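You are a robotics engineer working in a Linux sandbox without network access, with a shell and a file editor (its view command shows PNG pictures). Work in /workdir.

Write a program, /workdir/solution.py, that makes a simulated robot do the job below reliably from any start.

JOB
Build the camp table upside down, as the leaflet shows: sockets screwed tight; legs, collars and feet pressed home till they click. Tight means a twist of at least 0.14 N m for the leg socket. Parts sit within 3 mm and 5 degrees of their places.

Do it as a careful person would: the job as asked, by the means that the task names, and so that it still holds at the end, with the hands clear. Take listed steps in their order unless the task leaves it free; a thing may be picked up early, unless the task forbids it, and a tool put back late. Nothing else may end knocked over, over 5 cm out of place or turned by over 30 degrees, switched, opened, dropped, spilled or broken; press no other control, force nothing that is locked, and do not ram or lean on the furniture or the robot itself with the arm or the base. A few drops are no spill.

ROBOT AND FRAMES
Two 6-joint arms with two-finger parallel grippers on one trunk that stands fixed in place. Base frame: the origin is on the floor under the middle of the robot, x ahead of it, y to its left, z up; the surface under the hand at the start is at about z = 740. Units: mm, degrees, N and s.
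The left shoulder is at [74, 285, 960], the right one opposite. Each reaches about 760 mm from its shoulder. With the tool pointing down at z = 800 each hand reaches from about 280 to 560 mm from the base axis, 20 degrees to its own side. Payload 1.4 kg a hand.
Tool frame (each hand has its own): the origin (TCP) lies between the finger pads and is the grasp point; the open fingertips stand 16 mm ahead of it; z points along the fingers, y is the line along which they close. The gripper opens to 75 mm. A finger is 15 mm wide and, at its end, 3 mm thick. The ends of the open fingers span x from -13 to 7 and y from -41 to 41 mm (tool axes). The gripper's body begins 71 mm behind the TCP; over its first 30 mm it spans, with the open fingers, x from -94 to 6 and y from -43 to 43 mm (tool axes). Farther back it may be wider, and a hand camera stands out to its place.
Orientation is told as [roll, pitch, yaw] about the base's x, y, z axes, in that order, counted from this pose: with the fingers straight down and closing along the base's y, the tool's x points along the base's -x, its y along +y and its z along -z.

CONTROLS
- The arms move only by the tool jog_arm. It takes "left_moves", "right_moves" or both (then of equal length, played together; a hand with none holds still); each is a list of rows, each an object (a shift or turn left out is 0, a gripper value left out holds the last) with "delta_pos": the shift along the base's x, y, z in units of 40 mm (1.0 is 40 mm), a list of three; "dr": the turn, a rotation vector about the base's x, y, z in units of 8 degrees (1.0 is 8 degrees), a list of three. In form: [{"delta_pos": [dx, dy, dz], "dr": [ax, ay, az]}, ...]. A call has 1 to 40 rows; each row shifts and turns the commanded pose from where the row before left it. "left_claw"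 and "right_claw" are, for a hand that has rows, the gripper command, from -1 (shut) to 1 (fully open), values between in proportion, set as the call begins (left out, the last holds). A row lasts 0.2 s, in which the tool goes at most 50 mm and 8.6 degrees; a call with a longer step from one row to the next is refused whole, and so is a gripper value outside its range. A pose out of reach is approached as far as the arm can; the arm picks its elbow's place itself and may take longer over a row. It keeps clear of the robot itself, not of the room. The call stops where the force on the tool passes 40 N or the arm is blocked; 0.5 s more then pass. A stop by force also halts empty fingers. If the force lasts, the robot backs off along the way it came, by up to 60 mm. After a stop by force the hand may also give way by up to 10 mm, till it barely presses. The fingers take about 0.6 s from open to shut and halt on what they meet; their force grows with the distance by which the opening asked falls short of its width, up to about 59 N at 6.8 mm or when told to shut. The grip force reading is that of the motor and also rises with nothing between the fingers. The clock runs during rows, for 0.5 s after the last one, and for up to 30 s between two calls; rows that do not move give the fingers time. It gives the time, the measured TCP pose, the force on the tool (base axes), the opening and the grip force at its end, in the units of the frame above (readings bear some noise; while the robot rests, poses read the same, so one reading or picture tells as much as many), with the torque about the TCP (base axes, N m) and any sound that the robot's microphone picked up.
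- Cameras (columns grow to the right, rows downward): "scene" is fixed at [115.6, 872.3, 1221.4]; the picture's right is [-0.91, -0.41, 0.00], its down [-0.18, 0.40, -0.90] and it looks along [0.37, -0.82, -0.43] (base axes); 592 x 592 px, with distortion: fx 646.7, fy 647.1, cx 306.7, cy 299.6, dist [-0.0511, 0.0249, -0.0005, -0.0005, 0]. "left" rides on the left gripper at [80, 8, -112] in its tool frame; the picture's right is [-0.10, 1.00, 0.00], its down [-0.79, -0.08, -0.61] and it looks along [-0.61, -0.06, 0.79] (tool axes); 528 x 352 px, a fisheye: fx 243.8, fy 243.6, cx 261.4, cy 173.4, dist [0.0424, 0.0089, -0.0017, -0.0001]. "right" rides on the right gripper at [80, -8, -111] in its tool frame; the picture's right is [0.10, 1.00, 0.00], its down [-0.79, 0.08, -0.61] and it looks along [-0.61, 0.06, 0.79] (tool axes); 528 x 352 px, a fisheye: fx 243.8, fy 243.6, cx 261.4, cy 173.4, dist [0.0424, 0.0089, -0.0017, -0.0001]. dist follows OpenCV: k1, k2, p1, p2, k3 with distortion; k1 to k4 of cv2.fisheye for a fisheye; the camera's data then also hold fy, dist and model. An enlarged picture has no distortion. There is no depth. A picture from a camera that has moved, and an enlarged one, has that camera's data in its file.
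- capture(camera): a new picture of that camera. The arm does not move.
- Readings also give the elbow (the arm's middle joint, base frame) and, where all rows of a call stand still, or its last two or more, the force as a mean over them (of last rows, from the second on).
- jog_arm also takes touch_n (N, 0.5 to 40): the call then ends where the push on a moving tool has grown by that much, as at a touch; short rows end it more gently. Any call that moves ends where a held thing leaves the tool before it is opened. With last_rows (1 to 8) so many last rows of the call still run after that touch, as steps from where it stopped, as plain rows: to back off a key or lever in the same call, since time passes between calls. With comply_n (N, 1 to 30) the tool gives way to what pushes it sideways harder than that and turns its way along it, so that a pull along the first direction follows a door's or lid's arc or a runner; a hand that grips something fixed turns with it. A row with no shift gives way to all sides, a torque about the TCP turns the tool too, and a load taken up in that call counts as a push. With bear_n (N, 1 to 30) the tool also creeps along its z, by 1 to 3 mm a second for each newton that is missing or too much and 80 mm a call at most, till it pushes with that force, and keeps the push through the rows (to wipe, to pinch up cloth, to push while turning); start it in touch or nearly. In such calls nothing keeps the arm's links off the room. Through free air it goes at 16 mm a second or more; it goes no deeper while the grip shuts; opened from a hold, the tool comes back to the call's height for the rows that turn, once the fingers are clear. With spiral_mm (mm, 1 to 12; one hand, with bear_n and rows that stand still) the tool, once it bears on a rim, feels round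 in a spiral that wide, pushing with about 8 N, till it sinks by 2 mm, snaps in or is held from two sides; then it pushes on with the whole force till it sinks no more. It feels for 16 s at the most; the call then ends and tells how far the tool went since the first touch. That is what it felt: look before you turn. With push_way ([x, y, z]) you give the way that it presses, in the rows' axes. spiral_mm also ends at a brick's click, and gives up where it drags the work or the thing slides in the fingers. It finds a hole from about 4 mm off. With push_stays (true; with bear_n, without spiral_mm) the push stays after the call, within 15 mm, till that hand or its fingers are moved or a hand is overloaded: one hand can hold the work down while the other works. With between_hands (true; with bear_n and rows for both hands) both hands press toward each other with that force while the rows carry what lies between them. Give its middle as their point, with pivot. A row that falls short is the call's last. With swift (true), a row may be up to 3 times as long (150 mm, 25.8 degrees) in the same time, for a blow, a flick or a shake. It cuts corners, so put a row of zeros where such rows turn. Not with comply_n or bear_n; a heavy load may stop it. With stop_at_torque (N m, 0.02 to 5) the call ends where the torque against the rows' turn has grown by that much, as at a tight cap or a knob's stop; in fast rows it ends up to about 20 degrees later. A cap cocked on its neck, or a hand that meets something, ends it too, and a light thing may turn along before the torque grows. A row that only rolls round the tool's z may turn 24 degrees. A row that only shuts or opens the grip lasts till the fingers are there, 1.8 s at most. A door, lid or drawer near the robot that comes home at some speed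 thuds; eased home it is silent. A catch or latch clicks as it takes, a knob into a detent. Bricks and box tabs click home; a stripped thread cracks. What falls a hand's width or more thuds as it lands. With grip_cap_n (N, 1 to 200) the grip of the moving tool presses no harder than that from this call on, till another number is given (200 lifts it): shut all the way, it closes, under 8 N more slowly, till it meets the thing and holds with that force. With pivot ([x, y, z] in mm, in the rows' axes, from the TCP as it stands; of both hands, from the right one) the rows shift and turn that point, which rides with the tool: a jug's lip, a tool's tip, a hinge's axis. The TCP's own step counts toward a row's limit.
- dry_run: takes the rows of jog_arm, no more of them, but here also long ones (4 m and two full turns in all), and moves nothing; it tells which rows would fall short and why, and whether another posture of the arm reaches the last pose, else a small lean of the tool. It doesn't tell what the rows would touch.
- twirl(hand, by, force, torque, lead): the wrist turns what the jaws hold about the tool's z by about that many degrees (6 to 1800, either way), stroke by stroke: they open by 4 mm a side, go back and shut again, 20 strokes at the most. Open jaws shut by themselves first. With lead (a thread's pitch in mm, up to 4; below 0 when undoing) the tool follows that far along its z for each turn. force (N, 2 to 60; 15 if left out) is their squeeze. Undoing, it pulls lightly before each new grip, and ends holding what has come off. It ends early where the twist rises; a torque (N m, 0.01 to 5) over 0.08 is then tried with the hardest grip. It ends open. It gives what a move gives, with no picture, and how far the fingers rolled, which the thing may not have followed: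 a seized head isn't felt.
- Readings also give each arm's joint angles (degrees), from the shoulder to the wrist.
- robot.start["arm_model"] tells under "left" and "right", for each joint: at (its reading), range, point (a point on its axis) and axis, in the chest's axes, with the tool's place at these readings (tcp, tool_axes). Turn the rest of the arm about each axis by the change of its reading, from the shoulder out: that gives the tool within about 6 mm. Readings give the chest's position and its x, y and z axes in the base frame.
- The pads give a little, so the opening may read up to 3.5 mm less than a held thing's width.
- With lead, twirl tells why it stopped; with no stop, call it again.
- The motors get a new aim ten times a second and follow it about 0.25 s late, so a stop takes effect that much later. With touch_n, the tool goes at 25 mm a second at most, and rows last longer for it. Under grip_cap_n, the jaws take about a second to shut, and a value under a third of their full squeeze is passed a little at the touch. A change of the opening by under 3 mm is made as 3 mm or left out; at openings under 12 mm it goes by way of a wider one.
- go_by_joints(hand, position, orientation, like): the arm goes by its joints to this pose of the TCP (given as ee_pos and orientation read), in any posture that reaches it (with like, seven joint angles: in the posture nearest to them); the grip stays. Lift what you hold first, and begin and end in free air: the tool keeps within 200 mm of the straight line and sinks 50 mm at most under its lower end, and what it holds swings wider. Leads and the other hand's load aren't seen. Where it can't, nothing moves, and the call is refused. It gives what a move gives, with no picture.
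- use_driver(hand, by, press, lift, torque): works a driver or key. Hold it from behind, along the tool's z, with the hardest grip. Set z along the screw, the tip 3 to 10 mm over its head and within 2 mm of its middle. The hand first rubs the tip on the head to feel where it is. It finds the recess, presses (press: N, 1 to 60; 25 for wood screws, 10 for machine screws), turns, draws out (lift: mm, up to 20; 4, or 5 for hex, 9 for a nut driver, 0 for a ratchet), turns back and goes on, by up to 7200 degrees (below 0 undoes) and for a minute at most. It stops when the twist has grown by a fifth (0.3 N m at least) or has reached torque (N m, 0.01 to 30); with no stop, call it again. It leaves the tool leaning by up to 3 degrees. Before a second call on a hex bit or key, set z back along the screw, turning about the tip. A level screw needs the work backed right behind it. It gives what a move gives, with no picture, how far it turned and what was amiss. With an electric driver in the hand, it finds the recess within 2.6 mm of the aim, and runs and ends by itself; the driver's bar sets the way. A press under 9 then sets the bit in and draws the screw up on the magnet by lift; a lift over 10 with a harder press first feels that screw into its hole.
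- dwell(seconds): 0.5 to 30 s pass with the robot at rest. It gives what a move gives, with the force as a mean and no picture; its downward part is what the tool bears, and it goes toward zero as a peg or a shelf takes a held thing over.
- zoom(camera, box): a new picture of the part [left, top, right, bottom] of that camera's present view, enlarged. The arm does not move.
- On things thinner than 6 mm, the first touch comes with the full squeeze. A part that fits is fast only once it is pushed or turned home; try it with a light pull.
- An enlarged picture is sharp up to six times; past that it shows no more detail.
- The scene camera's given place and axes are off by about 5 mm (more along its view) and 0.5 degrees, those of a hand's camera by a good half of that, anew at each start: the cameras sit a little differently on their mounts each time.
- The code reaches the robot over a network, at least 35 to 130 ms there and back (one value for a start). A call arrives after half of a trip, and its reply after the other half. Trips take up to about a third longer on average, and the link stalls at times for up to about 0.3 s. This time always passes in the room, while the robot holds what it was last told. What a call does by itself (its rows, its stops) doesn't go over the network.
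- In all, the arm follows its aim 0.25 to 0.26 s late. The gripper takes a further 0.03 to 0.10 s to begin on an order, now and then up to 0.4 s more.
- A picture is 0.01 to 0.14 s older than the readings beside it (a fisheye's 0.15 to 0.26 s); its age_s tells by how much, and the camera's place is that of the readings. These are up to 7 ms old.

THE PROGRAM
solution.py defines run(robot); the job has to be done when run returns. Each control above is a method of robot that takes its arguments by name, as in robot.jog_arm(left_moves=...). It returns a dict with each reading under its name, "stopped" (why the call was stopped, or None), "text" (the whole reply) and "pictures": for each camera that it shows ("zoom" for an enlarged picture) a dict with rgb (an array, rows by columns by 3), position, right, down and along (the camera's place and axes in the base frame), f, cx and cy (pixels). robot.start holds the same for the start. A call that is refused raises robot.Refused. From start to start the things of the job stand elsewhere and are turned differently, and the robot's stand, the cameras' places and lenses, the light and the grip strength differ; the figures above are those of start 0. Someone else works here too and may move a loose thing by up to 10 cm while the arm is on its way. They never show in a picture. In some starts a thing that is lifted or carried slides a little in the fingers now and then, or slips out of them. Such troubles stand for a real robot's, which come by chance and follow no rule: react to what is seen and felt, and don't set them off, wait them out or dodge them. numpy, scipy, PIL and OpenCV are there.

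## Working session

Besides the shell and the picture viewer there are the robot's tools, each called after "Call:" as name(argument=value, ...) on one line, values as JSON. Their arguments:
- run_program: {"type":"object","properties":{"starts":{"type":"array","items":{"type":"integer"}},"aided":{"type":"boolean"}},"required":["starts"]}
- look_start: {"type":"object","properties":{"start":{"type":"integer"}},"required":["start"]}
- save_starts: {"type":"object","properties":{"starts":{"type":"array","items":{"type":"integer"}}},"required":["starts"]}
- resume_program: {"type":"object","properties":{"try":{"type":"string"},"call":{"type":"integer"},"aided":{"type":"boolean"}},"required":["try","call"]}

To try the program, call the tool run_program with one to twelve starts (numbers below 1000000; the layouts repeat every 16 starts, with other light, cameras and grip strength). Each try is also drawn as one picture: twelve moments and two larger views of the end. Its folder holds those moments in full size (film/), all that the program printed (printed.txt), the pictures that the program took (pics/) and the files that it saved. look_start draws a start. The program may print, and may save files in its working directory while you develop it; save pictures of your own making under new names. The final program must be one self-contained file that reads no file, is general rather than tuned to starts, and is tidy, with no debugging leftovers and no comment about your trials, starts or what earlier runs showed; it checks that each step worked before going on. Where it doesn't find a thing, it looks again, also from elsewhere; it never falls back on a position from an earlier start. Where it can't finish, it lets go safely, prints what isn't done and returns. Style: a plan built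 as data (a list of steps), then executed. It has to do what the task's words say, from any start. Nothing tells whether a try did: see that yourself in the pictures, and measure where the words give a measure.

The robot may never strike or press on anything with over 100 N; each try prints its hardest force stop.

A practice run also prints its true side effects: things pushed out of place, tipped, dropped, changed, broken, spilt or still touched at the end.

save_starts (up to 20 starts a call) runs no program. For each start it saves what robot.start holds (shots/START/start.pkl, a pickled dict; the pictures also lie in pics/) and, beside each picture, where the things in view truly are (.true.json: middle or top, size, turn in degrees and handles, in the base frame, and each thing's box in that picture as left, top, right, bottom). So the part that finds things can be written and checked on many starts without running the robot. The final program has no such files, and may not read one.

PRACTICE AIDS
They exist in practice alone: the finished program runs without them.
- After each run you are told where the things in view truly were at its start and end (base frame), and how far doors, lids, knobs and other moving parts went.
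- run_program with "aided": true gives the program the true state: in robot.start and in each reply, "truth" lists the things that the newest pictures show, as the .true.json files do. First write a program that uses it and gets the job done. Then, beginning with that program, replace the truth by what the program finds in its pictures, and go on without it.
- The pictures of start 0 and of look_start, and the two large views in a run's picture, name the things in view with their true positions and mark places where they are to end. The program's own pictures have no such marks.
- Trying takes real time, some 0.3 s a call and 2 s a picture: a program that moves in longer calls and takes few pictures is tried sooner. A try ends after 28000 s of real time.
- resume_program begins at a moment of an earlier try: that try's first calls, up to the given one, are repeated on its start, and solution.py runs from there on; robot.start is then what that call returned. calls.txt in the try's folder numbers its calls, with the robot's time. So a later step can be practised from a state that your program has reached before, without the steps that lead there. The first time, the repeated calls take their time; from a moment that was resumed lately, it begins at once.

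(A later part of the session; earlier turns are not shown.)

```bash
cd /workdir; cat src/c_vision.py src/d_belief.py
```

```text
# ---------------------------------------------------------------- pictures and edges


def camera_pose(picture):
    u, _, v = np.linalg.svd(np.c_[picture["right"], picture["down"], picture["along"]])
    return pose(u @ v, picture["position"])


class View:
    """A picture, where it was taken from (slack is that place's covariance), and the pixels to ignore."""

    def __init__(self, picture, frame):
        self.lens = {key: value for key, value in picture.items() if key != "rgb"}
        self.frame, self.slack = frame, 1e-4 * np.eye(3)
        self.rgb = picture["rgb"]
        self.image = cv2.GaussianBlur(self.rgb.astype(np.float32), (0, 0), 0.7)
        self.hidden = np.zeros(self.rgb.shape[:2], np.uint8)
        if self.lens.get("model") == "fisheye":
            rows, columns = np.indices(self.hidden.shape)
            self.hidden[np.hypot(columns - self.lens["cx"], rows - self.lens["cy"]) > self.rgb.shape[1] / 2] = 1

    def project(self, points):
        return lens_pixels(self.lens, (np.asarray(points, float) - self.frame[:3, 3]) @ self.frame[:3, :3])

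    def distance(self, point):
        return norm(np.asarray(point) - self.frame[:3, 3])

    def on_level(self, pixels, height):
        """Where the rays through these pixels meet a level plane."""
        rays = lens_rays(self.lens, pixels) @ self.frame[:3, :3].T
        return self.frame[:3, 3] + rays * ((height - self.frame[2, 3]) / np.minimum(rays[..., 2:], -1e-3))

    def sample(self, image, pixels, outside=0):
        grid = np.clip(pixels, -9999, 9999).astype(np.float32)
        return cv2.remap(image, grid[..., 0], grid[..., 1], cv2.INTER_LINEAR,
                         borderMode=cv2.BORDER_CONSTANT, borderValue=outside)

    def sees(self, points):
        return self.sample(self.hidden, self.project(points).reshape(1, -1, 2), 1)[0] == 0

    def hide(self, vertices, margin=0.0):
        """Masks a convex body, grown by a margin in mm."""
        local = (vertices - self.frame[:3, 3]) @ self.frame[:3, :3]
        if self.lens.get("model") == "fisheye":
            a, b = np.triu_indices(len(local[::1 + len(local) // 12]), 1)
            few = local[::1 + len(local) // 12]
            local = np.vstack([local, (few[a] + few[b]) / 2])
        local = local[local[:, 2] > 0.2 * norm(local)]
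        if len(local) > 2:
            pixels = np.clip(lens_pixels(self.lens, local), -5000, 5000)
            hull = cv2.convexHull(np.round(pixels).astype(np.int32))
            cv2.fillConvexPoly(self.hidden, hull, 1)
            grow = int(2 * margin * self.lens["f"] / norm(local).max())
            cv2.polylines(self.hidden, [hull], True, 1, max(1, grow))

    def without(self, pieces, frame, margin):
        """A copy in which a shape is masked."""
        view = copy.copy(self)
        view.hidden = self.hidden.copy()
        for _, vertices in pieces:
            view.hide(carry(frame, vertices), margin)
        return view


def fisheye_gain(k, t):
    return 1 + t**2 * (k[0] + t**2 * (k[1] + t**2 * (k[2] + t**2 * k[3])))


def radial_gain(k, r2):
    return 1 + r2 * (k[0] + r2 * (k[1] + r2 * k[4]))


def lens_pixels(lens, local):
    flat, depth = local[..., :2], local[..., 2:]
    if lens.get("model") == "fisheye":
        t = np.arctan2(norm(flat)[..., None], depth)
        flat = unit(flat) * t * fisheye_gain(lens["dist"], np.minimum(t, 1.6))
    else:
        flat = flat / np.maximum(depth, 1e-3)
        if lens.get("model"):
            flat = flat * radial_gain(lens["dist"], np.minimum(norm(flat)[..., None] ** 2, 1.5))
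    return flat * [lens["f"], lens.get("fy", lens["f"])] + [lens["cx"], lens["cy"]]


def lens_rays(lens, pixels):
    seen = (np.asarray(pixels, float) - [lens["cx"], lens["cy"]]) / [lens["f"], lens.get("fy", lens["f"])]
    flat = seen
    for _ in range(6 if lens.get("model") else 0):
        r = norm(flat)[..., None]
        flat = seen / (fisheye_gain(lens["dist"], r) if lens["model"] == "fisheye" else radial_gain(lens["dist"], r**2))
    r = norm(flat)[..., None]
    if lens.get("model") == "fisheye":
        return np.concatenate([unit(flat) * np.sin(r), np.cos(r)], -1)
    return unit(np.concatenate([flat, np.ones_like(r)], -1))


TINTS = {"green": np.array([-1, 2, -1]) / 0.14, "mat": np.array([-1, 0, 1]) / 0.14,
         "blue": np.array([-1, 0, 1]) / 0.18, "orange": np.array([1, -1, 0]) / 0.14}


def tint(colour, material):
    """About 1 or more where a colour is that of the material rather than grey."""
    return (colour @ TINTS[material]) / (colour.sum(-1) + 25)


def greyness(colour):
    """From 0 to 1: how free a colour is of the tints of wood, collars and the top."""
    return np.clip(3 - 2 * np.maximum(np.abs(tint(colour, "blue")), tint(colour, "green")), 0, 1)


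def contrast(material, inside, outside):
    """From 0 to 1: how much a step in colour looks like the rim of this material."""
    steps = np.log((outside + 8) / (inside + 8))
    hue = sum(np.abs(tint(outside, name) - tint(inside, name)) for name in ("green", "blue"))
    if material == "dark":
        value = np.minimum(np.maximum(steps.mean(-1), -0.35 * steps.mean(-1)) / 0.25, 1) * greyness(inside)
    elif material in ("rubber", "cap"):
        darker = steps.mean(-1)
        value = (np.maximum(darker, darker * (-1 if material == "cap" else -0.3)) / 0.15 + 2 * hue).clip(0, 1) * greyness(inside)
    elif material == "steel":
        value = np.minimum(norm(steps) / 0.4, 0.7) + np.minimum(hue, 0.5)
    else:
        value = tint(inside, material) - tint(outside, material)
    return np.clip(1.25 * value - 0.25, 0, 1)


@dataclass
class Outline:
    """Points of a model's outline with their outward normals in the picture."""
    points: np.ndarray
    normals: np.ndarray
    materials: np.ndarray

    def only(self, keep):
        return Outline(self.points[keep], self.normals[keep], self.materials[keep])

    def slopes(self, view, centre):
        """Pixels moved along each normal for a twist of the points about a centre."""
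        here = view.project(self.points)
        by_shift = np.stack([np.sum((view.project(self.points + 0.1 * axis) - here) * self.normals, -1)
                             for axis in np.eye(3)], -1) / 0.1
        return np.c_[np.radians(np.cross(self.points - centre, by_shift)), by_shift]


def silhouette(view, pieces, frame, spacing=5.0):
    """The visible outline of a shape made of convex pieces, and the whole rim of a cap that faces the camera."""
    cover = np.zeros_like(view.hidden)
    points, normals, materials = [], [], []
    for material, vertices in pieces:
        corners = carry(frame, vertices)
        pixels = np.clip(view.project(corners), -3000, 3000)
        loop = cv2.convexHull(pixels.astype(np.float32), returnPoints=False)[:, 0]
        cv2.fillConvexPoly(cover, np.round(pixels[loop] * 16).astype(np.int32), 1, shift=4)
        ahead = np.roll(loop, -1)
        run = pixels[ahead] - pixels[loop]
        ends = np.cumsum(norm(run))
        marks = np.arange(min(spacing, ends[-1]) / 2, ends[-1], spacing)
        k = np.searchsorted(ends, marks)
        back = ((ends[k] - marks) / np.maximum(norm(run[k]), 1e-9))[:, None]
        points.append(corners[ahead[k]] * (1 - back) + corners[loop[k]] * back)
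        normals.append(unit(np.c_[run[k, 1], -run[k, 0]]))
        materials += [material] * len(k)
    line = Outline(np.vstack(points), np.vstack(normals), np.array(materials))
    if not len(line.points):
        return line
    beyond = view.project(line.points) + 1.8 * line.normals
    facing = (line.materials == "cap") & (unit(view.frame[:3, 3] - line.points) @ frame[:3, 2] > 0.3)
    return line.only(((view.sample(cover, beyond[None], 1)[0] == 0) | facing) & view.sees(line.points))


def straight_edges(view, frame, runs, spacing):
    """The visible outline of straight edges given as (start, end, outward, material)."""
    points, alongs, outwards, materials = [], [], [], []
    for start, end, outward, material in runs:
        count = int(math.dist(start, end) / spacing) + 1
        points.append(carry(frame, np.linspace(start, end, count)))
        alongs.append(np.tile(frame[:3, :3] @ unit(np.subtract(end, start)), (count, 1)))
        outwards.append(np.tile(frame[:3, :3] @ outward, (count, 1)))
        materials += [material] * count
    points = np.vstack(points)
    here = view.project(points)
    along = unit(view.project(points + np.vstack(alongs)) - here)
    normals = np.c_[along[:, 1], -along[:, 0]]
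    normals *= np.sign(np.sum((view.project(points + np.vstack(outwards)) - here) * normals, -1))[:, None]
    apart = norm(np.diff(here, axis=0, prepend=here[:1] + 99))
    spaced = np.diff(np.floor(np.cumsum(np.minimum(apart, 4)) / 4), prepend=-1) > 0
    return Outline(points, normals, np.array(materials)).only(view.sees(points) & spaced)


def scan(view, line, reach):
    """Edges found along each normal within a reach in pixels: their offsets and strengths."""
    offsets = np.arange(-reach - 4, reach + 5, dtype=float)
    grid = view.project(line.points)[:, None] + line.normals[:, None] * offsets[:, None]
    along = line.normals[:, None, ::-1] * [1, -1]
    colour = sum(view.sample(view.image, grid + step * along) for step in (-1.6, 0, 1.6)) / 3
    blind = maximum_filter1d(view.sample(view.hidden, grid, 1), 7, axis=1)[:, 4:-4]
    slope = norm(gaussian_filter1d(colour, 0.7, axis=1, order=1))
    before, peak, after = slope[:, 3:-5], slope[:, 4:-4], slope[:, 5:-3]
    inside, outside = (colour[:, 1:-7] + colour[:, 2:-6]) / 2, (colour[:, 6:-2] + colour[:, 7:-1]) / 2
    strength = np.zeros(peak.shape)
    for material in set(line.materials):
        rows = line.materials == material
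        strength[rows] = contrast(material, inside[rows], outside[rows])
    strength *= (peak > before) & (peak >= after) & (blind == 0)
    strength *= np.clip(2.5 * peak / (maximum_filter1d(peak, 7, axis=1) + 1e-6) - 1, 0, 1)
    bend = np.minimum(before - 2 * peak + after, -1e-6)
    return offsets[4:-4] + np.clip(0.5 * (before - after) / bend, -0.5, 0.5), strength


def best_guess(slopes, strength, mean, covariance, rng):
    """Cross-entropy search for the change that puts most outline points on an edge."""
    reach = strength.shape[1] // 2
    rows = np.arange(len(slopes))
    weight = np.linalg.inv(covariance)
    centre, spread = mean, covariance
    for _ in range(5):
        blur = max(1.0, 0.25 * math.sqrt(np.mean(np.sum(slopes @ spread * slopes, -1))))
        table = gaussian_filter1d(maximum_filter1d(strength, 1 + 2 * int(blur), axis=1), blur / 2, axis=1)
        guesses = centre + rng.standard_normal((300, len(mean))) @ np.linalg.cholesky(spread).T
        guesses[0] = centre
        columns = np.clip(np.rint(guesses @ slopes.T).astype(int) + reach, 0, 2 * reach)
        merit = 60 * table[rows, columns].mean(-1) - 0.5 * np.sum((guesses - mean) @ weight * (guesses - mean), -1)
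        elite = guesses[np.argsort(-merit)[:15]]
        centre, spread = elite[:5].mean(0), 0.7 * np.cov(elite.T) + 0.2 * spread
    return elite[0]


def align(outlines, covariance, noise, rounds=3):
    """Fits a model's parameters to the edges in some pictures.

    outlines(x) lists (view, outline, slopes) for parameters x, whose prior is zero with this
    covariance. Returns x, its covariance, and how well each outline point is matched.
    """
    rng = np.random.default_rng(0)
    weight = np.linalg.inv(covariance)
    x, final, matched = np.zeros(len(covariance)), covariance, np.zeros(0)
    for turn in range(rounds):
        seen = [entry for entry in outlines(x) if len(entry[2])]
        if not seen:
            return x, covariance, np.zeros(0)
        slopes = np.vstack([entry[2] for entry in seen])
        doubt = covariance * 0.06**turn
        spread = math.sqrt(np.percentile(np.sum(slopes @ doubt * slopes, -1), 80))
        scans = [scan(view, line, int(np.clip(3 * spread, 5, 70))) for view, line, _ in seen]
        offsets, strength = (np.vstack(part) for part in zip(*scans))
        step = best_guess(slopes, strength, np.zeros(len(x)), doubt, rng) if spread > 1.5 else np.zeros(len(x))
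        rows = np.arange(len(slopes))
        for tolerance in (3.0, 2.0, 1.5, 1.0, 1.0):
            closeness = strength * np.exp(-0.5 * ((offsets - (slopes @ step)[:, None]) / tolerance) ** 2)
            k = closeness.argmax(1)
            matched = closeness[rows, k]
            pull = slopes.T * matched / noise**2
            final = np.linalg.inv(pull @ slopes + weight)
            step = final @ (pull @ offsets[rows, k] - weight @ x)
        x = x + step
    return x, final, strength[rows, k] * (np.abs(offsets[rows, k] - slopes @ step) < 2)


@dataclass
class Fit:
    frame: np.ndarray
    covariance: np.ndarray
    matched: np.ndarray

    @property
    def quality(self):
        return float(self.matched.sum() / max(len(self.matched), 12))


def doubt(turns, shifts, axes=np.eye(3)):
    """The covariance of a twist, from standard deviations about and along the given axes."""
    both = np.kron(np.eye(2), axes)
    return both @ np.diag(np.r_[np.broadcast_to(turns, 3), np.broadcast_to(shifts, 3)] ** 2.0) @ both.T


def fit_shape(views, pieces, frame, covariance, pivot=(0, 0, 0), rounds=3):
    """Refines the pose of a shape from its silhouettes; the twist is about its pivot point."""
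    start, back = frame @ shift(*pivot), shift(*np.negative(pivot))

    def outlines(x):
        entries = []
        for k, view in enumerate(views):
            slack = slice(6 + 3 * k, 9 + 3 * k)
            centred = moved(nudged(start, x[:6]), x[slack])
            line = silhouette(view, pieces, centred @ back)
            slopes = np.zeros((len(line.points), len(x)))
            slopes[:, :6] = line.slopes(view, centred[:3, 3])
            slopes[:, slack] = slopes[:, 3:6]
            entries.append((view, line, slopes))
        return entries

    x, final, matched = align(outlines, block_diag(covariance, *[view.slack for view in views]), 1.5, rounds)
    return Fit(nudged(start, x[:6]) @ back, final[:6, :6], matched)


def anchored(view, support, frame):
    """The view, shifted until a shape that it shows is exactly at its pose; None if that isn't seen well."""
    fit = fit_shape([view], support.pieces, frame, doubt(0.02, [2.5, 2.5, 1.5]), support.mouth)
    if fit.quality < 0.4:
        return None
    view = copy.copy(view)
    view.frame = moved(view.frame, carry(frame, support.mouth) - carry(fit.frame, support.mouth))
    view.slack = fit.covariance[3:, 3:] + np.diag([0.15, 0.15, 0.9]) ** 2
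    return view


def rim_maps(view, material, shrink):
    """For twelve outward directions, how much each pixel of a shrunken picture looks like a rim."""
    small = cv2.resize(view.image, None, fx=1 / shrink, fy=1 / shrink, interpolation=cv2.INTER_AREA)
    blind = cv2.dilate(cv2.resize(view.hidden, small.shape[1::-1], interpolation=cv2.INTER_NEAREST), np.ones((3, 3)))
    grid = np.moveaxis(np.indices(blind.shape, np.float32)[::-1], 0, -1)
    maps = []
    for direction in RING[::4].astype(np.float32):
        inside, outside, left, right = (cv2.remap(small, grid + step, None, cv2.INTER_LINEAR, borderMode=cv2.BORDER_REPLICATE)
                                        for step in (-direction, direction, direction[::-1] * np.float32([1, -1]),
                                                     direction[::-1] * np.float32([-1, 1])))
        across, along = norm(outside - inside), norm(right - left)
        strength = contrast(material, inside, outside) * np.clip(2 - 2.2 * along / (across + 1e-3), 0, 1)
        spread = cv2.GaussianBlur(cv2.dilate(strength.astype(np.float32), np.ones((3, 3))), (0, 0), 1.0)
        maps.append(np.where(blind, 0.3, spread))
    return np.array(maps, np.float32)


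def search(view, guesses, reach):
    """Slides each guess (kind, pose) up to a reach in mm across the picture; lists (score, kind, pose), best first."""
    centre = carry(guesses[0][1], SHAPES[guesses[0][0]].middle)
    scale = norm(view.project(centre + view.frame[:3, 0]) - view.project(centre))
    shrink = max(1.0, scale / 1.5)
    far = int(reach * scale / shrink) + 1
    maps = functools.cache(lambda material: np.pad(rim_maps(view, material, shrink), [(0, 0)] + [(far, far)] * 2,
                                                   constant_values=0.2))
    found = []
    for kind, frame in guesses:
        line = silhouette(view, SHAPES[kind].pieces, frame, 2.5 * shrink)
        pixels = np.clip((view.project(line.points) + 0.5) / shrink, 0, np.array(view.hidden.shape[::-1]) / shrink - 2)
        directions = np.rint(np.arctan2(line.normals[:, 1], line.normals[:, 0]) * 6 / math.pi).astype(int)
        scores = np.zeros((2 * far + 1, 2 * far + 1), np.float32)
        for material, direction, (u, v) in zip(line.materials, directions, pixels.astype(int)):
            scores += maps(material)[direction, v:v + 2 * far + 1, u:u + 2 * far + 1]
        step = (np.array(np.unravel_index(scores.argmax(), scores.shape))[::-1] - far) * shrink
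        middle = carry(frame, SHAPES[kind].middle)
        there = view.on_level(view.project(middle) + step, middle[2])
        found.append((scores.max() / max(len(pixels), 20), kind, moved(frame, there - middle)))
    return sorted(found, key=lambda entry: -entry[0])


# ---------------------------------------------------------------- where hands, board and top truly are


def rim_runs(half, corner, height, material, eye=None):
    """The straight edges of a slab's outline; sides that face the eye count at their foot."""
    runs = []
    for axis, sign in itertools.product((0, 1), (-1, 1)):
        outward, along = sign * np.eye(3)[axis], np.eye(3)[1 - axis] * (half[1 - axis] - corner)
        middle = outward * half[axis] + UP * (0 if eye is not None and eye @ outward > half[axis] else height)
        runs.append((middle - along, middle + along, outward, material))
    return runs


class Belief:
    """A Kalman filter over each arm's errors and the poses of the board and the table top.

    An arm's errors are: joint offsets, sag under weight, its mount, its camera's seat, and
    play in the joints, which only holds near the posture in which it was seen.
    """

    SPREADS = {"offset": [1.0, 1.5, 1.5, 2.0, 1.5, 2.0], "sag": [0.15, 0.3, 1.0, 1.0],
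               "mount": [0.5, 0.8, 0.3, 5.0, 5.0, 4.0], "seat": [0.5, 0.5, 0.5, 4.0, 4.0, 5.0],
               "play": [0.08, 0.06, 0.06, 0.15, 0.15, 0.2]}
    PLAY_RANGE = 40.0

    def __init__(self, seats):
        self.seats, self.eyes = seats, dict(seats)
        self.last = {hand: np.zeros(6) for hand in HANDS}
        self.slots, spreads = {}, []
        entries = [((hand, name), values) for hand in HANDS for name, values in self.SPREADS.items()]
        for key, values in entries + [("board", [3.0, 20.0, 20.0, 4.0]), ("top", [2.0, 15.0, 15.0])]:
            self.slots[key] = np.arange(len(values)) + len(spreads)
            spreads += values
        self.state, self.covariance = np.zeros(len(spreads)), np.diag(np.square(spreads))

    def begin(self, top):
        """Starts from a rough yaw and place of the top, which lies in the middle of the board."""
        self.state[self.slots["board"]], self.state[self.slots["top"]] = top, top[:3]

    def value(self, *key):
        return self.state[self.slots[key if len(key) > 1 else key[0]]]

    @property
    def board(self):
        return pose(at=self.value("board")[1:]) @ spin(UP, self.value("board")[0])

    @property
    def top(self):
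        return pose(at=np.r_[self.value("top")[1:], self.value("board")[3]]) @ spin(UP, self.value("top")[0])

    def kept(self, hand, joints):
        return np.exp(-norm(joints - self.last[hand]) / self.PLAY_RANGE)

    def camera(self, hand, joints):
        bent = joints + self.value(hand, "offset") + self.kept(hand, joints)[..., None] * self.value(hand, "play")
        bent[..., 1:5] += self.value(hand, "sag") * weight_torques(hand, joints)
        mount, seat = pose(at=MOUNT[hand]), self.value(hand, "seat")
        return (nudged(mount, self.value(hand, "mount")) @ inverse(mount) @ forward(hand, bent)
                @ self.seats[hand] @ pose(rotation(seat[:3]), seat[3:]))

    def tool(self, hand, joints):
        return self.camera(hand, joints) @ inverse(self.eyes[hand])

    def joints_for(self, hand, tool, rounds=4):
        """The joint readings at which the fingers truly are at these poses."""
        joints = backward(hand, tool)
        for _ in range(rounds):
            joints = backward(hand, tool @ inverse(self.tool(hand, joints)) @ forward(hand, joints))
        return joints

    def guess_joints(self, hand, tool):
        """The same within a few degrees, but quickly."""
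        return backward(hand, tool) - self.value(hand, "offset")

    def loosen(self, key, spreads):
        """Notes that the board or the top may have been pushed."""
        slots = self.slots[key][:3]
        self.covariance[slots, slots] += np.square(spreads)

    def arrive(self, hand, joints):
        kept, slots = self.kept(hand, joints) * 0.97, self.slots[hand, "play"]
        self.state[slots] *= kept
        self.covariance[slots] *= kept
        self.covariance[:, slots] *= kept
        self.covariance[slots, slots] += (1 - kept**2) * np.square(self.SPREADS["play"])
        self.last[hand] = joints

    def sensitivity(self, hand, joints, camera):
        """How the camera's twist and the poses of board and top depend on the state."""
        _, points, axes = chain(hand, joints)
        by_joint = np.c_[axes, np.radians(np.cross(axes, camera[:3, 3] - points))].T
        out = np.zeros((13, len(self.state)))
        out[:6, self.slots[hand, "offset"]] = out[:6, self.slots[hand, "play"]] = by_joint
        out[:6, self.slots[hand, "sag"]] = by_joint[:, 1:5] * weight_torques(hand, joints)
        by_mount = np.eye(6)
        by_mount[3:, :3] = np.radians(np.cross(np.eye(3), camera[:3, 3] - MOUNT[hand])).T
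        out[:6, self.slots[hand, "mount"]] = by_mount
        out[:6, self.slots[hand, "seat"]] = np.kron(np.eye(2), camera[:3, :3])
        out[6:, np.r_[self.slots["board"], self.slots["top"]]] = np.eye(7)
        return out

    def observe(self, view, hand, joints, fixed=()):
        """Corrects the state from the outlines of the board, the top and the shapes fixed on it.

        Sets the view's pose. Returns False if the top is in good view but not where it should be.
        """
        self.arrive(hand, joints)
        camera, board, top = self.camera(hand, joints), self.board, self.top
        link = self.sensitivity(hand, joints, camera)
        prior = link @ self.covariance @ link.T + np.diag(np.square([0.04] * 3 + [0.15] * 3 + [0.03] + [0.15] * 3
                                                                    + [0.03, 0.1, 0.1]))
        on_top = []

        def outlines(x):
            view.frame = nudged(camera, x[:6])
            new_board, new_top = nudged(board, np.r_[0, 0, x[6:10]]), nudged(top, np.r_[0, 0, x[10:], x[9]])
            eye = carry(inverse(new_top), view.frame[:3, 3])
            lines = [straight_edges(view, new_board, rim_runs(BOARD_HALF, 5, 0, "mat"), 8),
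                     straight_edges(view, new_top, rim_runs(TOP_HALF, 14, TOP_THICK - 0.5, "green", eye), 5)]
            lines += [silhouette(view, pieces, new_top @ place, 7) for pieces, place in fixed]
            entries = []
            for k, line in enumerate(lines):
                slopes = np.zeros((len(line.points), 13))
                slopes[:, :6] = -line.slopes(view, view.frame[:3, 3])
                own = line.slopes(view, (new_top if k else new_board)[:3, 3])
                slopes[:, [10, 11, 12, 9] if k else [6, 7, 8, 9]] = own[:, 2:]
                entries.append((view, line, slopes))
            on_top[:] = [k > 0 for k, line in enumerate(lines) for _ in line.points]
            return entries

        x, final, matched = align(outlines, prior, 1.0)
        view.frame = camera
        if len(matched) < 25 or matched.mean() < 0.3 or sum(on_top) > 30 and matched[on_top].mean() < 0.45:
            return sum(on_top) < 80
        gain = self.covariance @ link.T @ np.linalg.inv(prior)
        self.state = self.state + gain @ x
        self.covariance = self.covariance - gain @ (prior - final) @ gain.T
        self.covariance = (self.covariance + self.covariance.T) / 2
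        view.frame = nudged(camera, x[:6])
        return True


def find_top(views, height):
    """A rough yaw and place of the green top: the rectangle that best covers what looks green."""
    cell = 6.0
    xs, ys = np.arange(0, 1000, cell), np.arange(-700, 700, cell)
    ground = np.stack(np.broadcast_arrays(xs[:, None], ys[None], height + TOP_THICK), -1)
    votes = np.zeros(ground.shape[:2], np.float32)
    for view in views:
        pixels = view.project(ground)
        green = tint(view.sample(view.image, pixels), "green")
        votes += np.where(view.sample(view.hidden, pixels, 1) == 0, np.where(green > 0.9, 1, -0.7), 0)
    grid = np.stack(np.broadcast_arrays(np.arange(-36, 37)[:, None], np.arange(-36, 37)[None], 0), -1) * cell
    best = (0.0, None)
    for yaw in range(-45, 46, 3):
        inside = (np.abs(grid @ rotation(yaw * UP))[..., :2] < TOP_HALF).all(-1).astype(np.float32)
        merit = cv2.filter2D(votes, -1, inside / inside.sum(), borderType=cv2.BORDER_CONSTANT)
        i, j = np.unravel_index(merit.argmax(), merit.shape)
        if merit[i, j] > best[0]:
            best = (merit[i, j], np.array([yaw, xs[i], ys[j], height], float))
    return best[1] if best[0] > 0.2 else None
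```

```bash
cd /workdir; cat src/e_arm.py src/f_world.py
```

```text
# ---------------------------------------------------------------- driving an arm and its camera

OPEN, BACK_OFF, MOST_LAG = 75.0, 36.0, 88.0


def read_pose(reply, hand):
    turn = Rotation.from_euler("xyz", reply[hand + "_orientation"], degrees=True).as_matrix()
    return pose(turn @ np.diag([-1.0, 1.0, -1.0]), reply[hand + "_ee_pos"])


def between(start, end, count):
    twist = twist_between(start, end)
    return [nudged(start, twist * k / count) for k in range(1, count + 1)]


class Link:
    """The robot, its newest readings, and how many clicks it has heard."""

    def __init__(self, robot):
        self.robot, self.reply, self.clicks = robot, robot.start, 0

    def call(self, control, **arguments):
        try:
            reply = getattr(self.robot, control)(**arguments)
        except self.robot.Refused as refusal:
            raise Setback(f"{control} was refused: {refusal}") from refusal
        self.reply = {**self.reply, **reply}
        self.clicks += bool(re.search("heard:.*(click|snap)", reply["text"]))
        return reply


class Arm:
    """One arm. Its aim is the pose it would read if nothing pushed on it; its tool pose is the true one."""

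    def __init__(self, link, hand, belief):
        self.link, self.hand, self.belief = link, hand, belief
        self.lens = link.reply["pictures"][hand]
        self.aim, self.lead, self.grasp = self.reading, np.zeros(6), None

    @property
    def reply(self):
        return self.link.reply

    @property
    def reading(self):
        return read_pose(self.reply, self.hand)

    @property
    def joints(self):
        return backward(self.hand, self.reading)

    @property
    def tool(self):
        return self.belief.tool(self.hand, self.joints)

    @property
    def width(self):
        return self.reply[self.hand + "_grip_width"]

    @property
    def holding(self):
        return 0.68 * self.grasp.width < self.width < self.grasp.width + 3

    def play(self, aims, rest=1, **options):
        """Moves the aim through these poses, a row each; every joint is led by what its friction swallows."""
        rows, most = [], np.array([8.5, 49]) * (3 if options.get("swift") else 1)
        for aim in aims:
            for step in between(self.aim, aim, 1 + int(max(norm(twist_between(self.aim, aim).reshape(2, 3)) / (most - (0.8, 11))))):
                here, there = backward(self.hand, self.aim), backward(self.hand, step)
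                lead = np.clip(self.lead + 6 * (there - here), -JOINT_FRICTION, JOINT_FRICTION)
                twist = (twist_between(self.aim, step) + twist_between(forward(self.hand, there), forward(self.hand, there + lead))
                         - twist_between(forward(self.hand, here), forward(self.hand, here + self.lead)))
                count = 1 + int(max(norm(twist.reshape(2, 3)) / most))
                rows += [{"delta_pos": (twist[3:] / 40 / count).tolist(), "dr": (twist[:3] / 8 / count).tolist()}] * count
                self.aim, self.lead = step, lead
        rows += [{}] * rest
        for first in range(0, len(rows), 40):
            if self.link.call("jog_arm", **{self.hand + "_moves": rows[first:first + 40]}, **options)["stopped"]:
                self.aim, self.lead = self.reading, np.zeros(6)
                raise Stopped(f"the {self.hand} arm was stopped: {self.reply['stopped']}")

    def settle(self, goal, within):
        """Corrects for friction and sag till the readings show this pose, or backs off if it is held up."""
        wound = np.zeros(6)
        for turn in range(7):
            self.aim = self.reading
            error = twist_between(self.aim, goal)
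            if (norm(error.reshape(2, 3)) < np.multiply((0.65, 1), within + 0.6 * max(0, turn - 2))).all():
                return
            stuck = norm(error[3:]) > 2.5 and wound[3:] @ unit(error[3:]) > max(8, 2 * norm(error[3:]))
            if stuck or error[5] < -1 and self.reply[self.hand + "_force"][2] > 6:
                self.play([nudged(self.aim, -wound)])
                self.aim = self.reading
                if norm(error[3:]) > within + 4:
                    raise Setback(f"something is in the {self.hand} hand's way")
                return
            self.play([nudged(self.aim, error * (0.7 if turn else 1))])
            wound += error * (0.7 if turn else 1)

    def follow(self, waypoints, pace):
        """Runs through joint angles, at so many mm a row."""
        aims, here = [], self.joints
        for there in waypoints:
            samples = forward(self.hand, np.linspace(here, there, 21))
            steps = twist_between(samples[:-1], samples[1:])
            count = 1 + int(20 * max(norm(steps[:, :3]).max() / 7.4, norm(steps[:, 3:]).max() / pace))
            aims += list(forward(self.hand, np.linspace(here, there, count + 1)[1:]))
            here = there
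        self.aim = self.reading
        self.play(aims)
        self.settle(aims[-1], 6.0)

    def reading_for(self, tool):
        joints = self.belief.joints_for(self.hand, tool)
        if np.min(joint_room(joints)) < -1:
            raise Setback(f"a pose is out of the {self.hand} arm's reach")
        return forward(self.hand, joints)

    def slide(self, tool, within=None, pace=10.0):
        """Moves the tool straight to a true pose, and settles there if a tolerance is given."""
        goal = self.reading_for(tool)
        twist = twist_between(self.aim, goal)
        self.play(between(self.aim, goal, 1 + int(max(norm(twist[:3]) / 5, norm(twist[3:]) / pace))))
        if within:
            self.settle(goal, within)

    def seek(self, tool, depth=3.5):
        """Lets the held part feel its way, pressing lightly, into an opening that it touches at this pose."""
        bias = np.zeros(6)
        for k in range(12):
            goal = moved(tool, np.r_[0.25 * max(0, k - 3) * RING[19 * k % len(RING)], 0])
            self.play([self.pushing(moved(nudged(goal, bias), -3.5 * UP), min(0.4 * k, 1.6))])
            error = twist_between(self.tool, goal)
            if error[5] > depth:
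                self.play([self.reading_for(moved(nudged(tool, bias), -(error[5] + 1) * UP))])
                return True
            bias[:5] += np.clip(0.6 * error[:5], -2, 2) * (error[5] < 1.5)
        return False

    def lower(self, tool, until, stride=8.0):
        """Goes gently down to a height above this pose, or till it is held up; returns the height reached."""
        aimed = self.aim[2, 3] - self.reading[2, 3] + self.tool[2, 3] - tool[2, 3]
        while True:
            height = self.tool[2, 3] - tool[2, 3]
            if height < until + 1 or height - aimed > 7 or aimed < until - 4:
                return height
            aimed -= np.clip(aimed - until + 1, 3, stride)
            self.slide(moved(tool, aimed * UP), pace=4)

    def ease(self):
        """Stops pushing."""
        self.play([self.reading])

    def pushing(self, tool, force):
        """The aim at which the tool, held up at this pose, presses straight down with a force, as far as it can."""
        joints = backward(self.hand, self.reading_for(tool))
        wound = wind_up(self.hand, joints, -force * UP)
        return forward(self.hand, joints + wound * min(1, MOST_LAG / max(lag(self.hand, joints, force), 1)))

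    def press(self, seat):
        """Pushes down harder and harder, then with a short run-up, till something clicks; returns whether it did."""
        def level(above):
            return moved(seat, UP * (self.tool[2, 3] - seat[2, 3] + above))

        clicks, most = self.link.clicks, min(30, MOST_LAG / lag(self.hand, self.joints, 1))
        with contextlib.suppress(Stopped):
            for force in np.linspace(0, most, 2 + int(most / 3))[1:]:
                if self.link.clicks == clicks:
                    self.play([self.pushing(level(0), force)])
        for run_up in (3, 5, 8):
            if self.link.clicks == clicks and self.holding:
                with contextlib.suppress(Stopped):
                    self.ease()
                    self.slide(level(run_up + 3))
                    self.play([self.pushing(moved(seat, -2 * run_up * UP), 0.8 * most)], swift=True)
        return self.link.clicks > clicks

    def grip(self, width, squeeze=200):
        self.play([], rest=3, grip_cap_n=squeeze, **{self.hand + "_claw": float(np.clip(2 * width / OPEN - 1, -1, 1))})

    def pinch(self, squeeze=200):
        self.grip(0, squeeze)
        if not self.holding:
            raise Setback(f"the {self.hand} fingers didn't close on the part as they should")

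    def twist(self, tools):
        """Turns clockwise through these poses with fingers that may slip; returns the degrees turned."""
        before = self.tool
        try:
            self.play(self.reading_for(tools))
        except Stopped:
            if "left the tool" not in self.reply["stopped"]:
                raise
        return (10 - twist_between(before, self.tool)[2]) % 360 - 10

    def view(self, picture):
        view = View(picture, self.belief.camera(self.hand, self.joints))
        for vertices in hand_pieces(self.width + 1):
            view.hide(carry(self.tool, vertices), 1.5)
        return view

    def capture(self):
        return self.view(self.link.call("capture", camera=self.hand)["pictures"][self.hand])

    def zoom(self, points, margin=8):
        """An enlarged picture that shows these points."""
        camera = self.belief.camera(self.hand, self.joints)
        pixels = lens_pixels(self.lens, carry(inverse(camera), points))
        least = max(45, 60 * self.lens["f"] / norm(np.mean(points, 0) - camera[:3, 3]))
        size = np.array(self.lens["rgb"].shape[1::-1])
        half = np.minimum(max(least, np.ptp(pixels, axis=0).max() / 2 + margin), size / 2)
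        middle = np.clip((pixels.min(0) + pixels.max(0)) / 2, half, size - half)
        box = [int(value) for value in np.r_[middle - half, middle + half]]
        return self.view(self.link.call("zoom", camera=self.hand, box=box)["pictures"]["zoom"])

    def find_fingers(self):
        """Fits the open fingers in their own camera's picture, starting from its nominal seat."""
        tips = [("dark", vertices) for vertices in finger_pieces(self.width, FINGER[:3])]
        view = self.zoom(carry(self.tool, [(7, side * self.width / 2, z) for side in (-1, 1) for z in (16, -20)]))
        view.frame, view.hidden[:] = self.belief.seats[self.hand], 0
        return fit_shape([view], tips, np.eye(4), doubt(0.1, 3))
# ---------------------------------------------------------------- what stands where

PARKED = {hand: np.array([0.0, -15.0, 65.0, 80.0, 90.0, 0.0]) for hand in HANDS}
WATCHING = {hand: backward(hand, pointing(40 * SIDE[hand], 10, MOUNT[hand] + (230, 50, 90))) for hand in HANDS}


@dataclass(eq=False)
class Part:
    """A thing with its pose relative to the board, the top or a hand; the slot is the corner it is on.

    While it is held, its refuge is the base, pose and slot that it may fall back to.
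    """
    kind: str
    base: str = "board"
    local: np.ndarray = None
    slot: int = None
    turned: float = 0.0
    done: bool = False
    refuge: tuple = None


def balls(points, radius):
    points = np.reshape(points, (-1, 3))
    return np.c_[points, np.full(len(points), radius)]


def spaced(start, end, step):
    return np.linspace(start, end, 2 + int(np.max(np.abs(np.subtract(end, start))) / step))


@functools.cache
def hand_balls(width):
    """Balls (x, y, z, radius) that cover the fingers, the gripper and its camera, in the tool frame."""
    sections, cover = np.array(FINGER)[::-1], []
    for z in (16, 12, 8, 3, -3, -11, -19, -27, -35, -44, -53, -58, -63):
        least, front, back = (np.interp(z, sections[:, 0], sections[:, k]) for k in (1, 2, 3))
        step, radius = (5, 0) if z > -12 else (11, 2)
        face = np.vstack([spaced((7, 0, z), (least, 0, z), step), spaced((7, front, z), (least, back, z), step)])
        cover += [balls((face + [0, width / 2, 0]) * [1, side, 1], radius) for side in (1, -1)]
    half = max(43, width / 2 + 26) - 7
    for z in (-71, -93):
        cover.append(balls([(x, y, z) for x in spaced(-87, 0, 16) for y in spaced(-half, half, 16)], 11))
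    cover.append(balls(spaced((-TOOL_OFFSET, 0, -120), (-TOOL_OFFSET, 0, -190), 25), 36))
    cover.append(balls(spaced((-10, 0, -128), (75, 0, -122), 12), 13))
    cover.append(balls(carry(EYE, [(x, y, z) for x in (-15, 0, 15) for y in (-15, 0, 15) for z in (-5, -18)]), 7))
    return np.vstack(cover)


@functools.cache
def part_balls(kind):
    cover = []
    for start, end, radius in SHAPES[kind].cylinders:
        axis = spaced(start, end, 7)
        thin = radius < 9
        cover.append(balls(axis if thin else axis[:, None] + np.c_[radius * RING[::4], np.zeros(12)], radius * thin))
    return np.vstack(cover)


def carry_balls(frames, cover):
    centres = cover[:, :3] @ np.swapaxes(frames[..., :3, :3], -1, -2) + frames[..., None, :3, 3]
    return np.concatenate([centres, np.broadcast_to(cover[:, 3:], centres.shape[:-1] + (1,))], -1)


def link_balls(hand, joints):
    """Balls that cover the elbow, the forearm and the wrist."""
    _, points, axes = chain(hand, joints)
    elbow, wrist, cross = (points[..., k, :] for k in (2, 3, 4))
    centres = [elbow + share * (wrist - elbow) for share in np.linspace(0, 1, 6)]
    centres += [cross, cross - 62 * SIDE[hand] * axes[..., 4, :]]
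    return np.concatenate([np.stack(centres, -2), np.full(elbow.shape[:-1] + (len(centres), 1), 48.0)], -1)


def signed_distance(beyond):
    return norm(np.maximum(beyond, 0)) + np.minimum(beyond.max(-1), 0)


class Obstacles:
    """Boxes (frame, low corner, high corner) and cylinders (start, end, radius)."""

    FAR = 25.0

    def __init__(self, boxes, cylinders):
        self.boxes = [(inverse(frame @ shift(*np.add(low, high) / 2)), np.subtract(high, low) / 2)
                      for frame, low, high in boxes]
        starts, ends, self.radii = (np.array(column, float) for column in zip(*cylinders))
        self.centres, self.axes, self.halves = (starts + ends) / 2, unit(ends - starts), norm(ends - starts) / 2

    def gap(self, covers):
        """The least distance from each set of balls to any obstacle, up to FAR."""
        gaps = np.full(len(covers), self.FAR)
        for first in range(0, len(covers), 64):
            some = covers[first:first + 64].astype(np.float32)
            points, radii = some[..., :3].reshape(-1, 3), some[..., 3].ravel()
            least = np.full(len(points), self.FAR, np.float32)
            for back, half in self.boxes:
                beyond = np.abs(points @ back[:3, :3].T.astype(np.float32) + back[:3, 3].astype(np.float32)) - half
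                near = np.flatnonzero(np.maximum(np.maximum(beyond[:, 0], beyond[:, 1]), beyond[:, 2]) < radii + self.FAR)
                least[near] = np.minimum(least[near], signed_distance(beyond[near]) - radii[near])
            reach = np.hypot(self.halves, self.radii) + self.FAR
            rows, k = np.nonzero(cdist(points, self.centres) < reach + radii[:, None])
            offset = points[rows] - self.centres[k]
            along = np.sum(offset * self.axes[k], -1)
            aside = norm(offset - along[:, None] * self.axes[k])
            distance = signed_distance(np.c_[aside - self.radii[k], np.abs(along) - self.halves[k]]) - radii[rows]
            np.minimum.at(least, rows, distance.astype(np.float32))
            gaps[first:first + 64] = least.reshape(len(some), -1).min(1)
        return gaps


class World:
    """The known things. Whim is how much chance the planner adds to its costs, to try another way after a setback."""

    def __init__(self, belief, arms):
        self.belief, self.arms, self.whim = belief, arms, 0.0
        self.parts = [Part(kind, "board", shift(*cup)) for cup in CUPS for kind in ("cup", "leg")]
        self.parts += [Part("stud", "top", shift(*corner, TOP_THICK), slot) for slot, corner in enumerate(CORNERS)]
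        self.parts += [Part(kind, "board", shift(0, y, 7)) for kind, y in CRADLES]

    def base(self, name):
        return self.arms[name].tool if name in HANDS else getattr(self.belief, name)

    def frame(self, part):
        return self.base(part.base) @ part.local

    def mouth(self, part):
        return carry(self.frame(part), SHAPES[part.kind].mouth)

    def middle(self, part):
        return carry(self.frame(part), SHAPES[part.kind].middle)

    def ground(self, frame):
        return "top" if self.level(frame[:3, 3]) > self.belief.board[2, 3] else "board"

    def put(self, part, frame, hand=None):
        part.base = hand or self.ground(frame)
        part.local = inverse(self.base(part.base)) @ frame

    def without(self, parts):
        world = copy.copy(self)
        world.parts = [part for part in self.parts if part not in parts]
        return world

    def fitted(self, kind, slot):
        return next((part for part in self.parts if (part.kind, part.slot) == (kind, slot)), None)

    def stack(self, part):
        """A part and whatever shares its upright axis."""
        return [other for other in self.parts if norm((self.frame(other) - self.frame(part))[:2, 3]) < 6]

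    def level(self, points, radius=0.0):
        """The height of the highest surface within a radius of each point."""
        board, top = self.belief.board, self.belief.top
        on_top, on_board = ((np.abs(carry(inverse(frame), points)[..., :2]) < half + radius).all(-1)
                            for frame, half in ((top, TOP_HALF), (board, BOARD_HALF)))
        return board[2, 3] + np.where(on_top, TOP_THICK, np.where(on_board, 0, -BOARD_THICK))

    def rest(self, kind, frame, radius=0.0):
        """This pose, raised or lowered until the part touches what is under it."""
        corners = carry(frame, SHAPES[kind].vertices)
        corners = np.vstack([corners, (corners[len(RING):] + corners[:-len(RING)]) / 2])
        return moved(frame, UP * (self.level(corners, radius) - corners[:, 2]).max())

    def room(self, cover):
        """How far some balls are from the nearest known thing."""
        return self.obstacles(surfaces=False).gap(cover[None])[0]

    def loose(self, kind):
        return [part for part in self.parts if part.kind == kind and part.slot is None]

    def held(self, hand):
        return next((part for part in self.parts if part.base == hand), None)

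    def mask(self, view, skip=(), within=np.inf):
        """Hides the arms and the known things, as far as they are within a distance of the camera."""
        bodies = [carry(self.belief.board @ LEAFLET[0], block(*LEAFLET[1:]))]
        bodies += [carry(self.frame(part), vertices[::1 + len(vertices) // 16]) for part in self.parts
                   if part not in skip for _, vertices in SHAPES[part.kind].pieces]
        for arm in self.arms.values():
            bodies += [ball[:3] + block((-35,) * 3, (35,) * 3) for ball in link_balls(arm.hand, arm.joints)[:6]]
            if view.distance(self.belief.camera(arm.hand, arm.joints)[:3, 3]) > 30:
                bodies += [carry(arm.tool, vertices) for vertices in hand_pieces(arm.width) + [CAMERA_BODY]]
        for vertices in bodies:
            if view.distance(vertices.mean(0)) < within:
                view.hide(vertices, 2.5)

    def obstacles(self, hand=None, skip=(), surfaces=True, postures=None):
        """What is in a hand's way now, or once the other arm has taken up one of these postures."""
        board, top = self.belief.board, self.belief.top
        boxes = [(board @ LEAFLET[0], *LEAFLET[1:]),
                 (board, (-900, -900, -500), (900, TABLE_LOW[1] + 10, 900)),
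                 (np.eye(4), (-100, -440, 800), (170, 440, 880))]
        if surfaces:
            boxes += [(board, (TABLE_LOW[0], -900, -90), (900, 900, -BOARD_THICK)),
                      (board, (*-BOARD_HALF, -20), (*BOARD_HALF, 0)), (top, (*-TOP_HALF, -9), (*TOP_HALF, TOP_THICK))]
        cylinders = [(*carry(self.frame(part), [start, end]), radius) for part in self.parts
                     if part not in skip and part.base != hand for start, end, radius in SHAPES[part.kind].cylinders]
        cylinders += [(*carry(top, [(x, -100, TOP_THICK), (x, 100, TOP_THICK)]), 3.5) for x in (-43, 43)]
        cylinders += [(*carry(board, [(x, y, 0), (x, y, 14)]), 9) for kind, y in CRADLES
                      for x in (18 - SHAPES[kind].rod, SHAPES[kind].rod - 18)]
        for other in self.arms.values():
            if hand and other.hand != hand:
                joints = postures[other.hand] if postures else other.joints
                points, tool = chain(other.hand, joints)[1], self.belief.tool(other.hand, joints)
                cylinders += [(points[k], points[k + 1] + 40 * unit(points[k + 1] - points[k]), 65) for k in (1, 2, 3)]
                cylinders += [(*carry(tool, [(-44, 0, -200), (-30, 0, 20)]), 100), (*carry(tool, [(0, 0, -120), (115, 0, -120)]), 40)]
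        return Obstacles(boxes, cylinders)

    def standoff(self, hand, tool):
        """A tool pose drawn back, within reach, till nothing is between the fingers or near their tips."""
        tools = np.array([tool @ shift(z=-back) for back in np.arange(0, 100, 12)])
        tools = tools[:max(1, np.cumprod(joint_room(self.belief.joints_for(hand, tools, 2)) > 1).sum())]
        fingers = hand_balls(0)[hand_balls(0)[:, 3] <= 2]
        clear = self.obstacles(hand, surfaces=False, postures=PARKED).gap(carry_balls(tools, fingers)) > 8
        least = min(3, len(tools) - 1)
        return tools[least + clear[least:].argmax()]

    def gaps(self, obstacles, hand, joints, width, load=None, spare=0.0):
        """Clearances of an arm in these postures; load is the kind and tool-frame pose of what it holds."""
        cover = hand_balls(round(width))
        cover = cover + np.outer(cover[:, 3] > 0, [0, 0, 0, spare])
        if load:
            cover = np.vstack([cover, carry_balls(load[1], part_balls(load[0]))])
        tools = self.belief.tool(hand, joints)
        return obstacles.gap(np.concatenate([carry_balls(tools, cover), link_balls(hand, joints)], -2))
```

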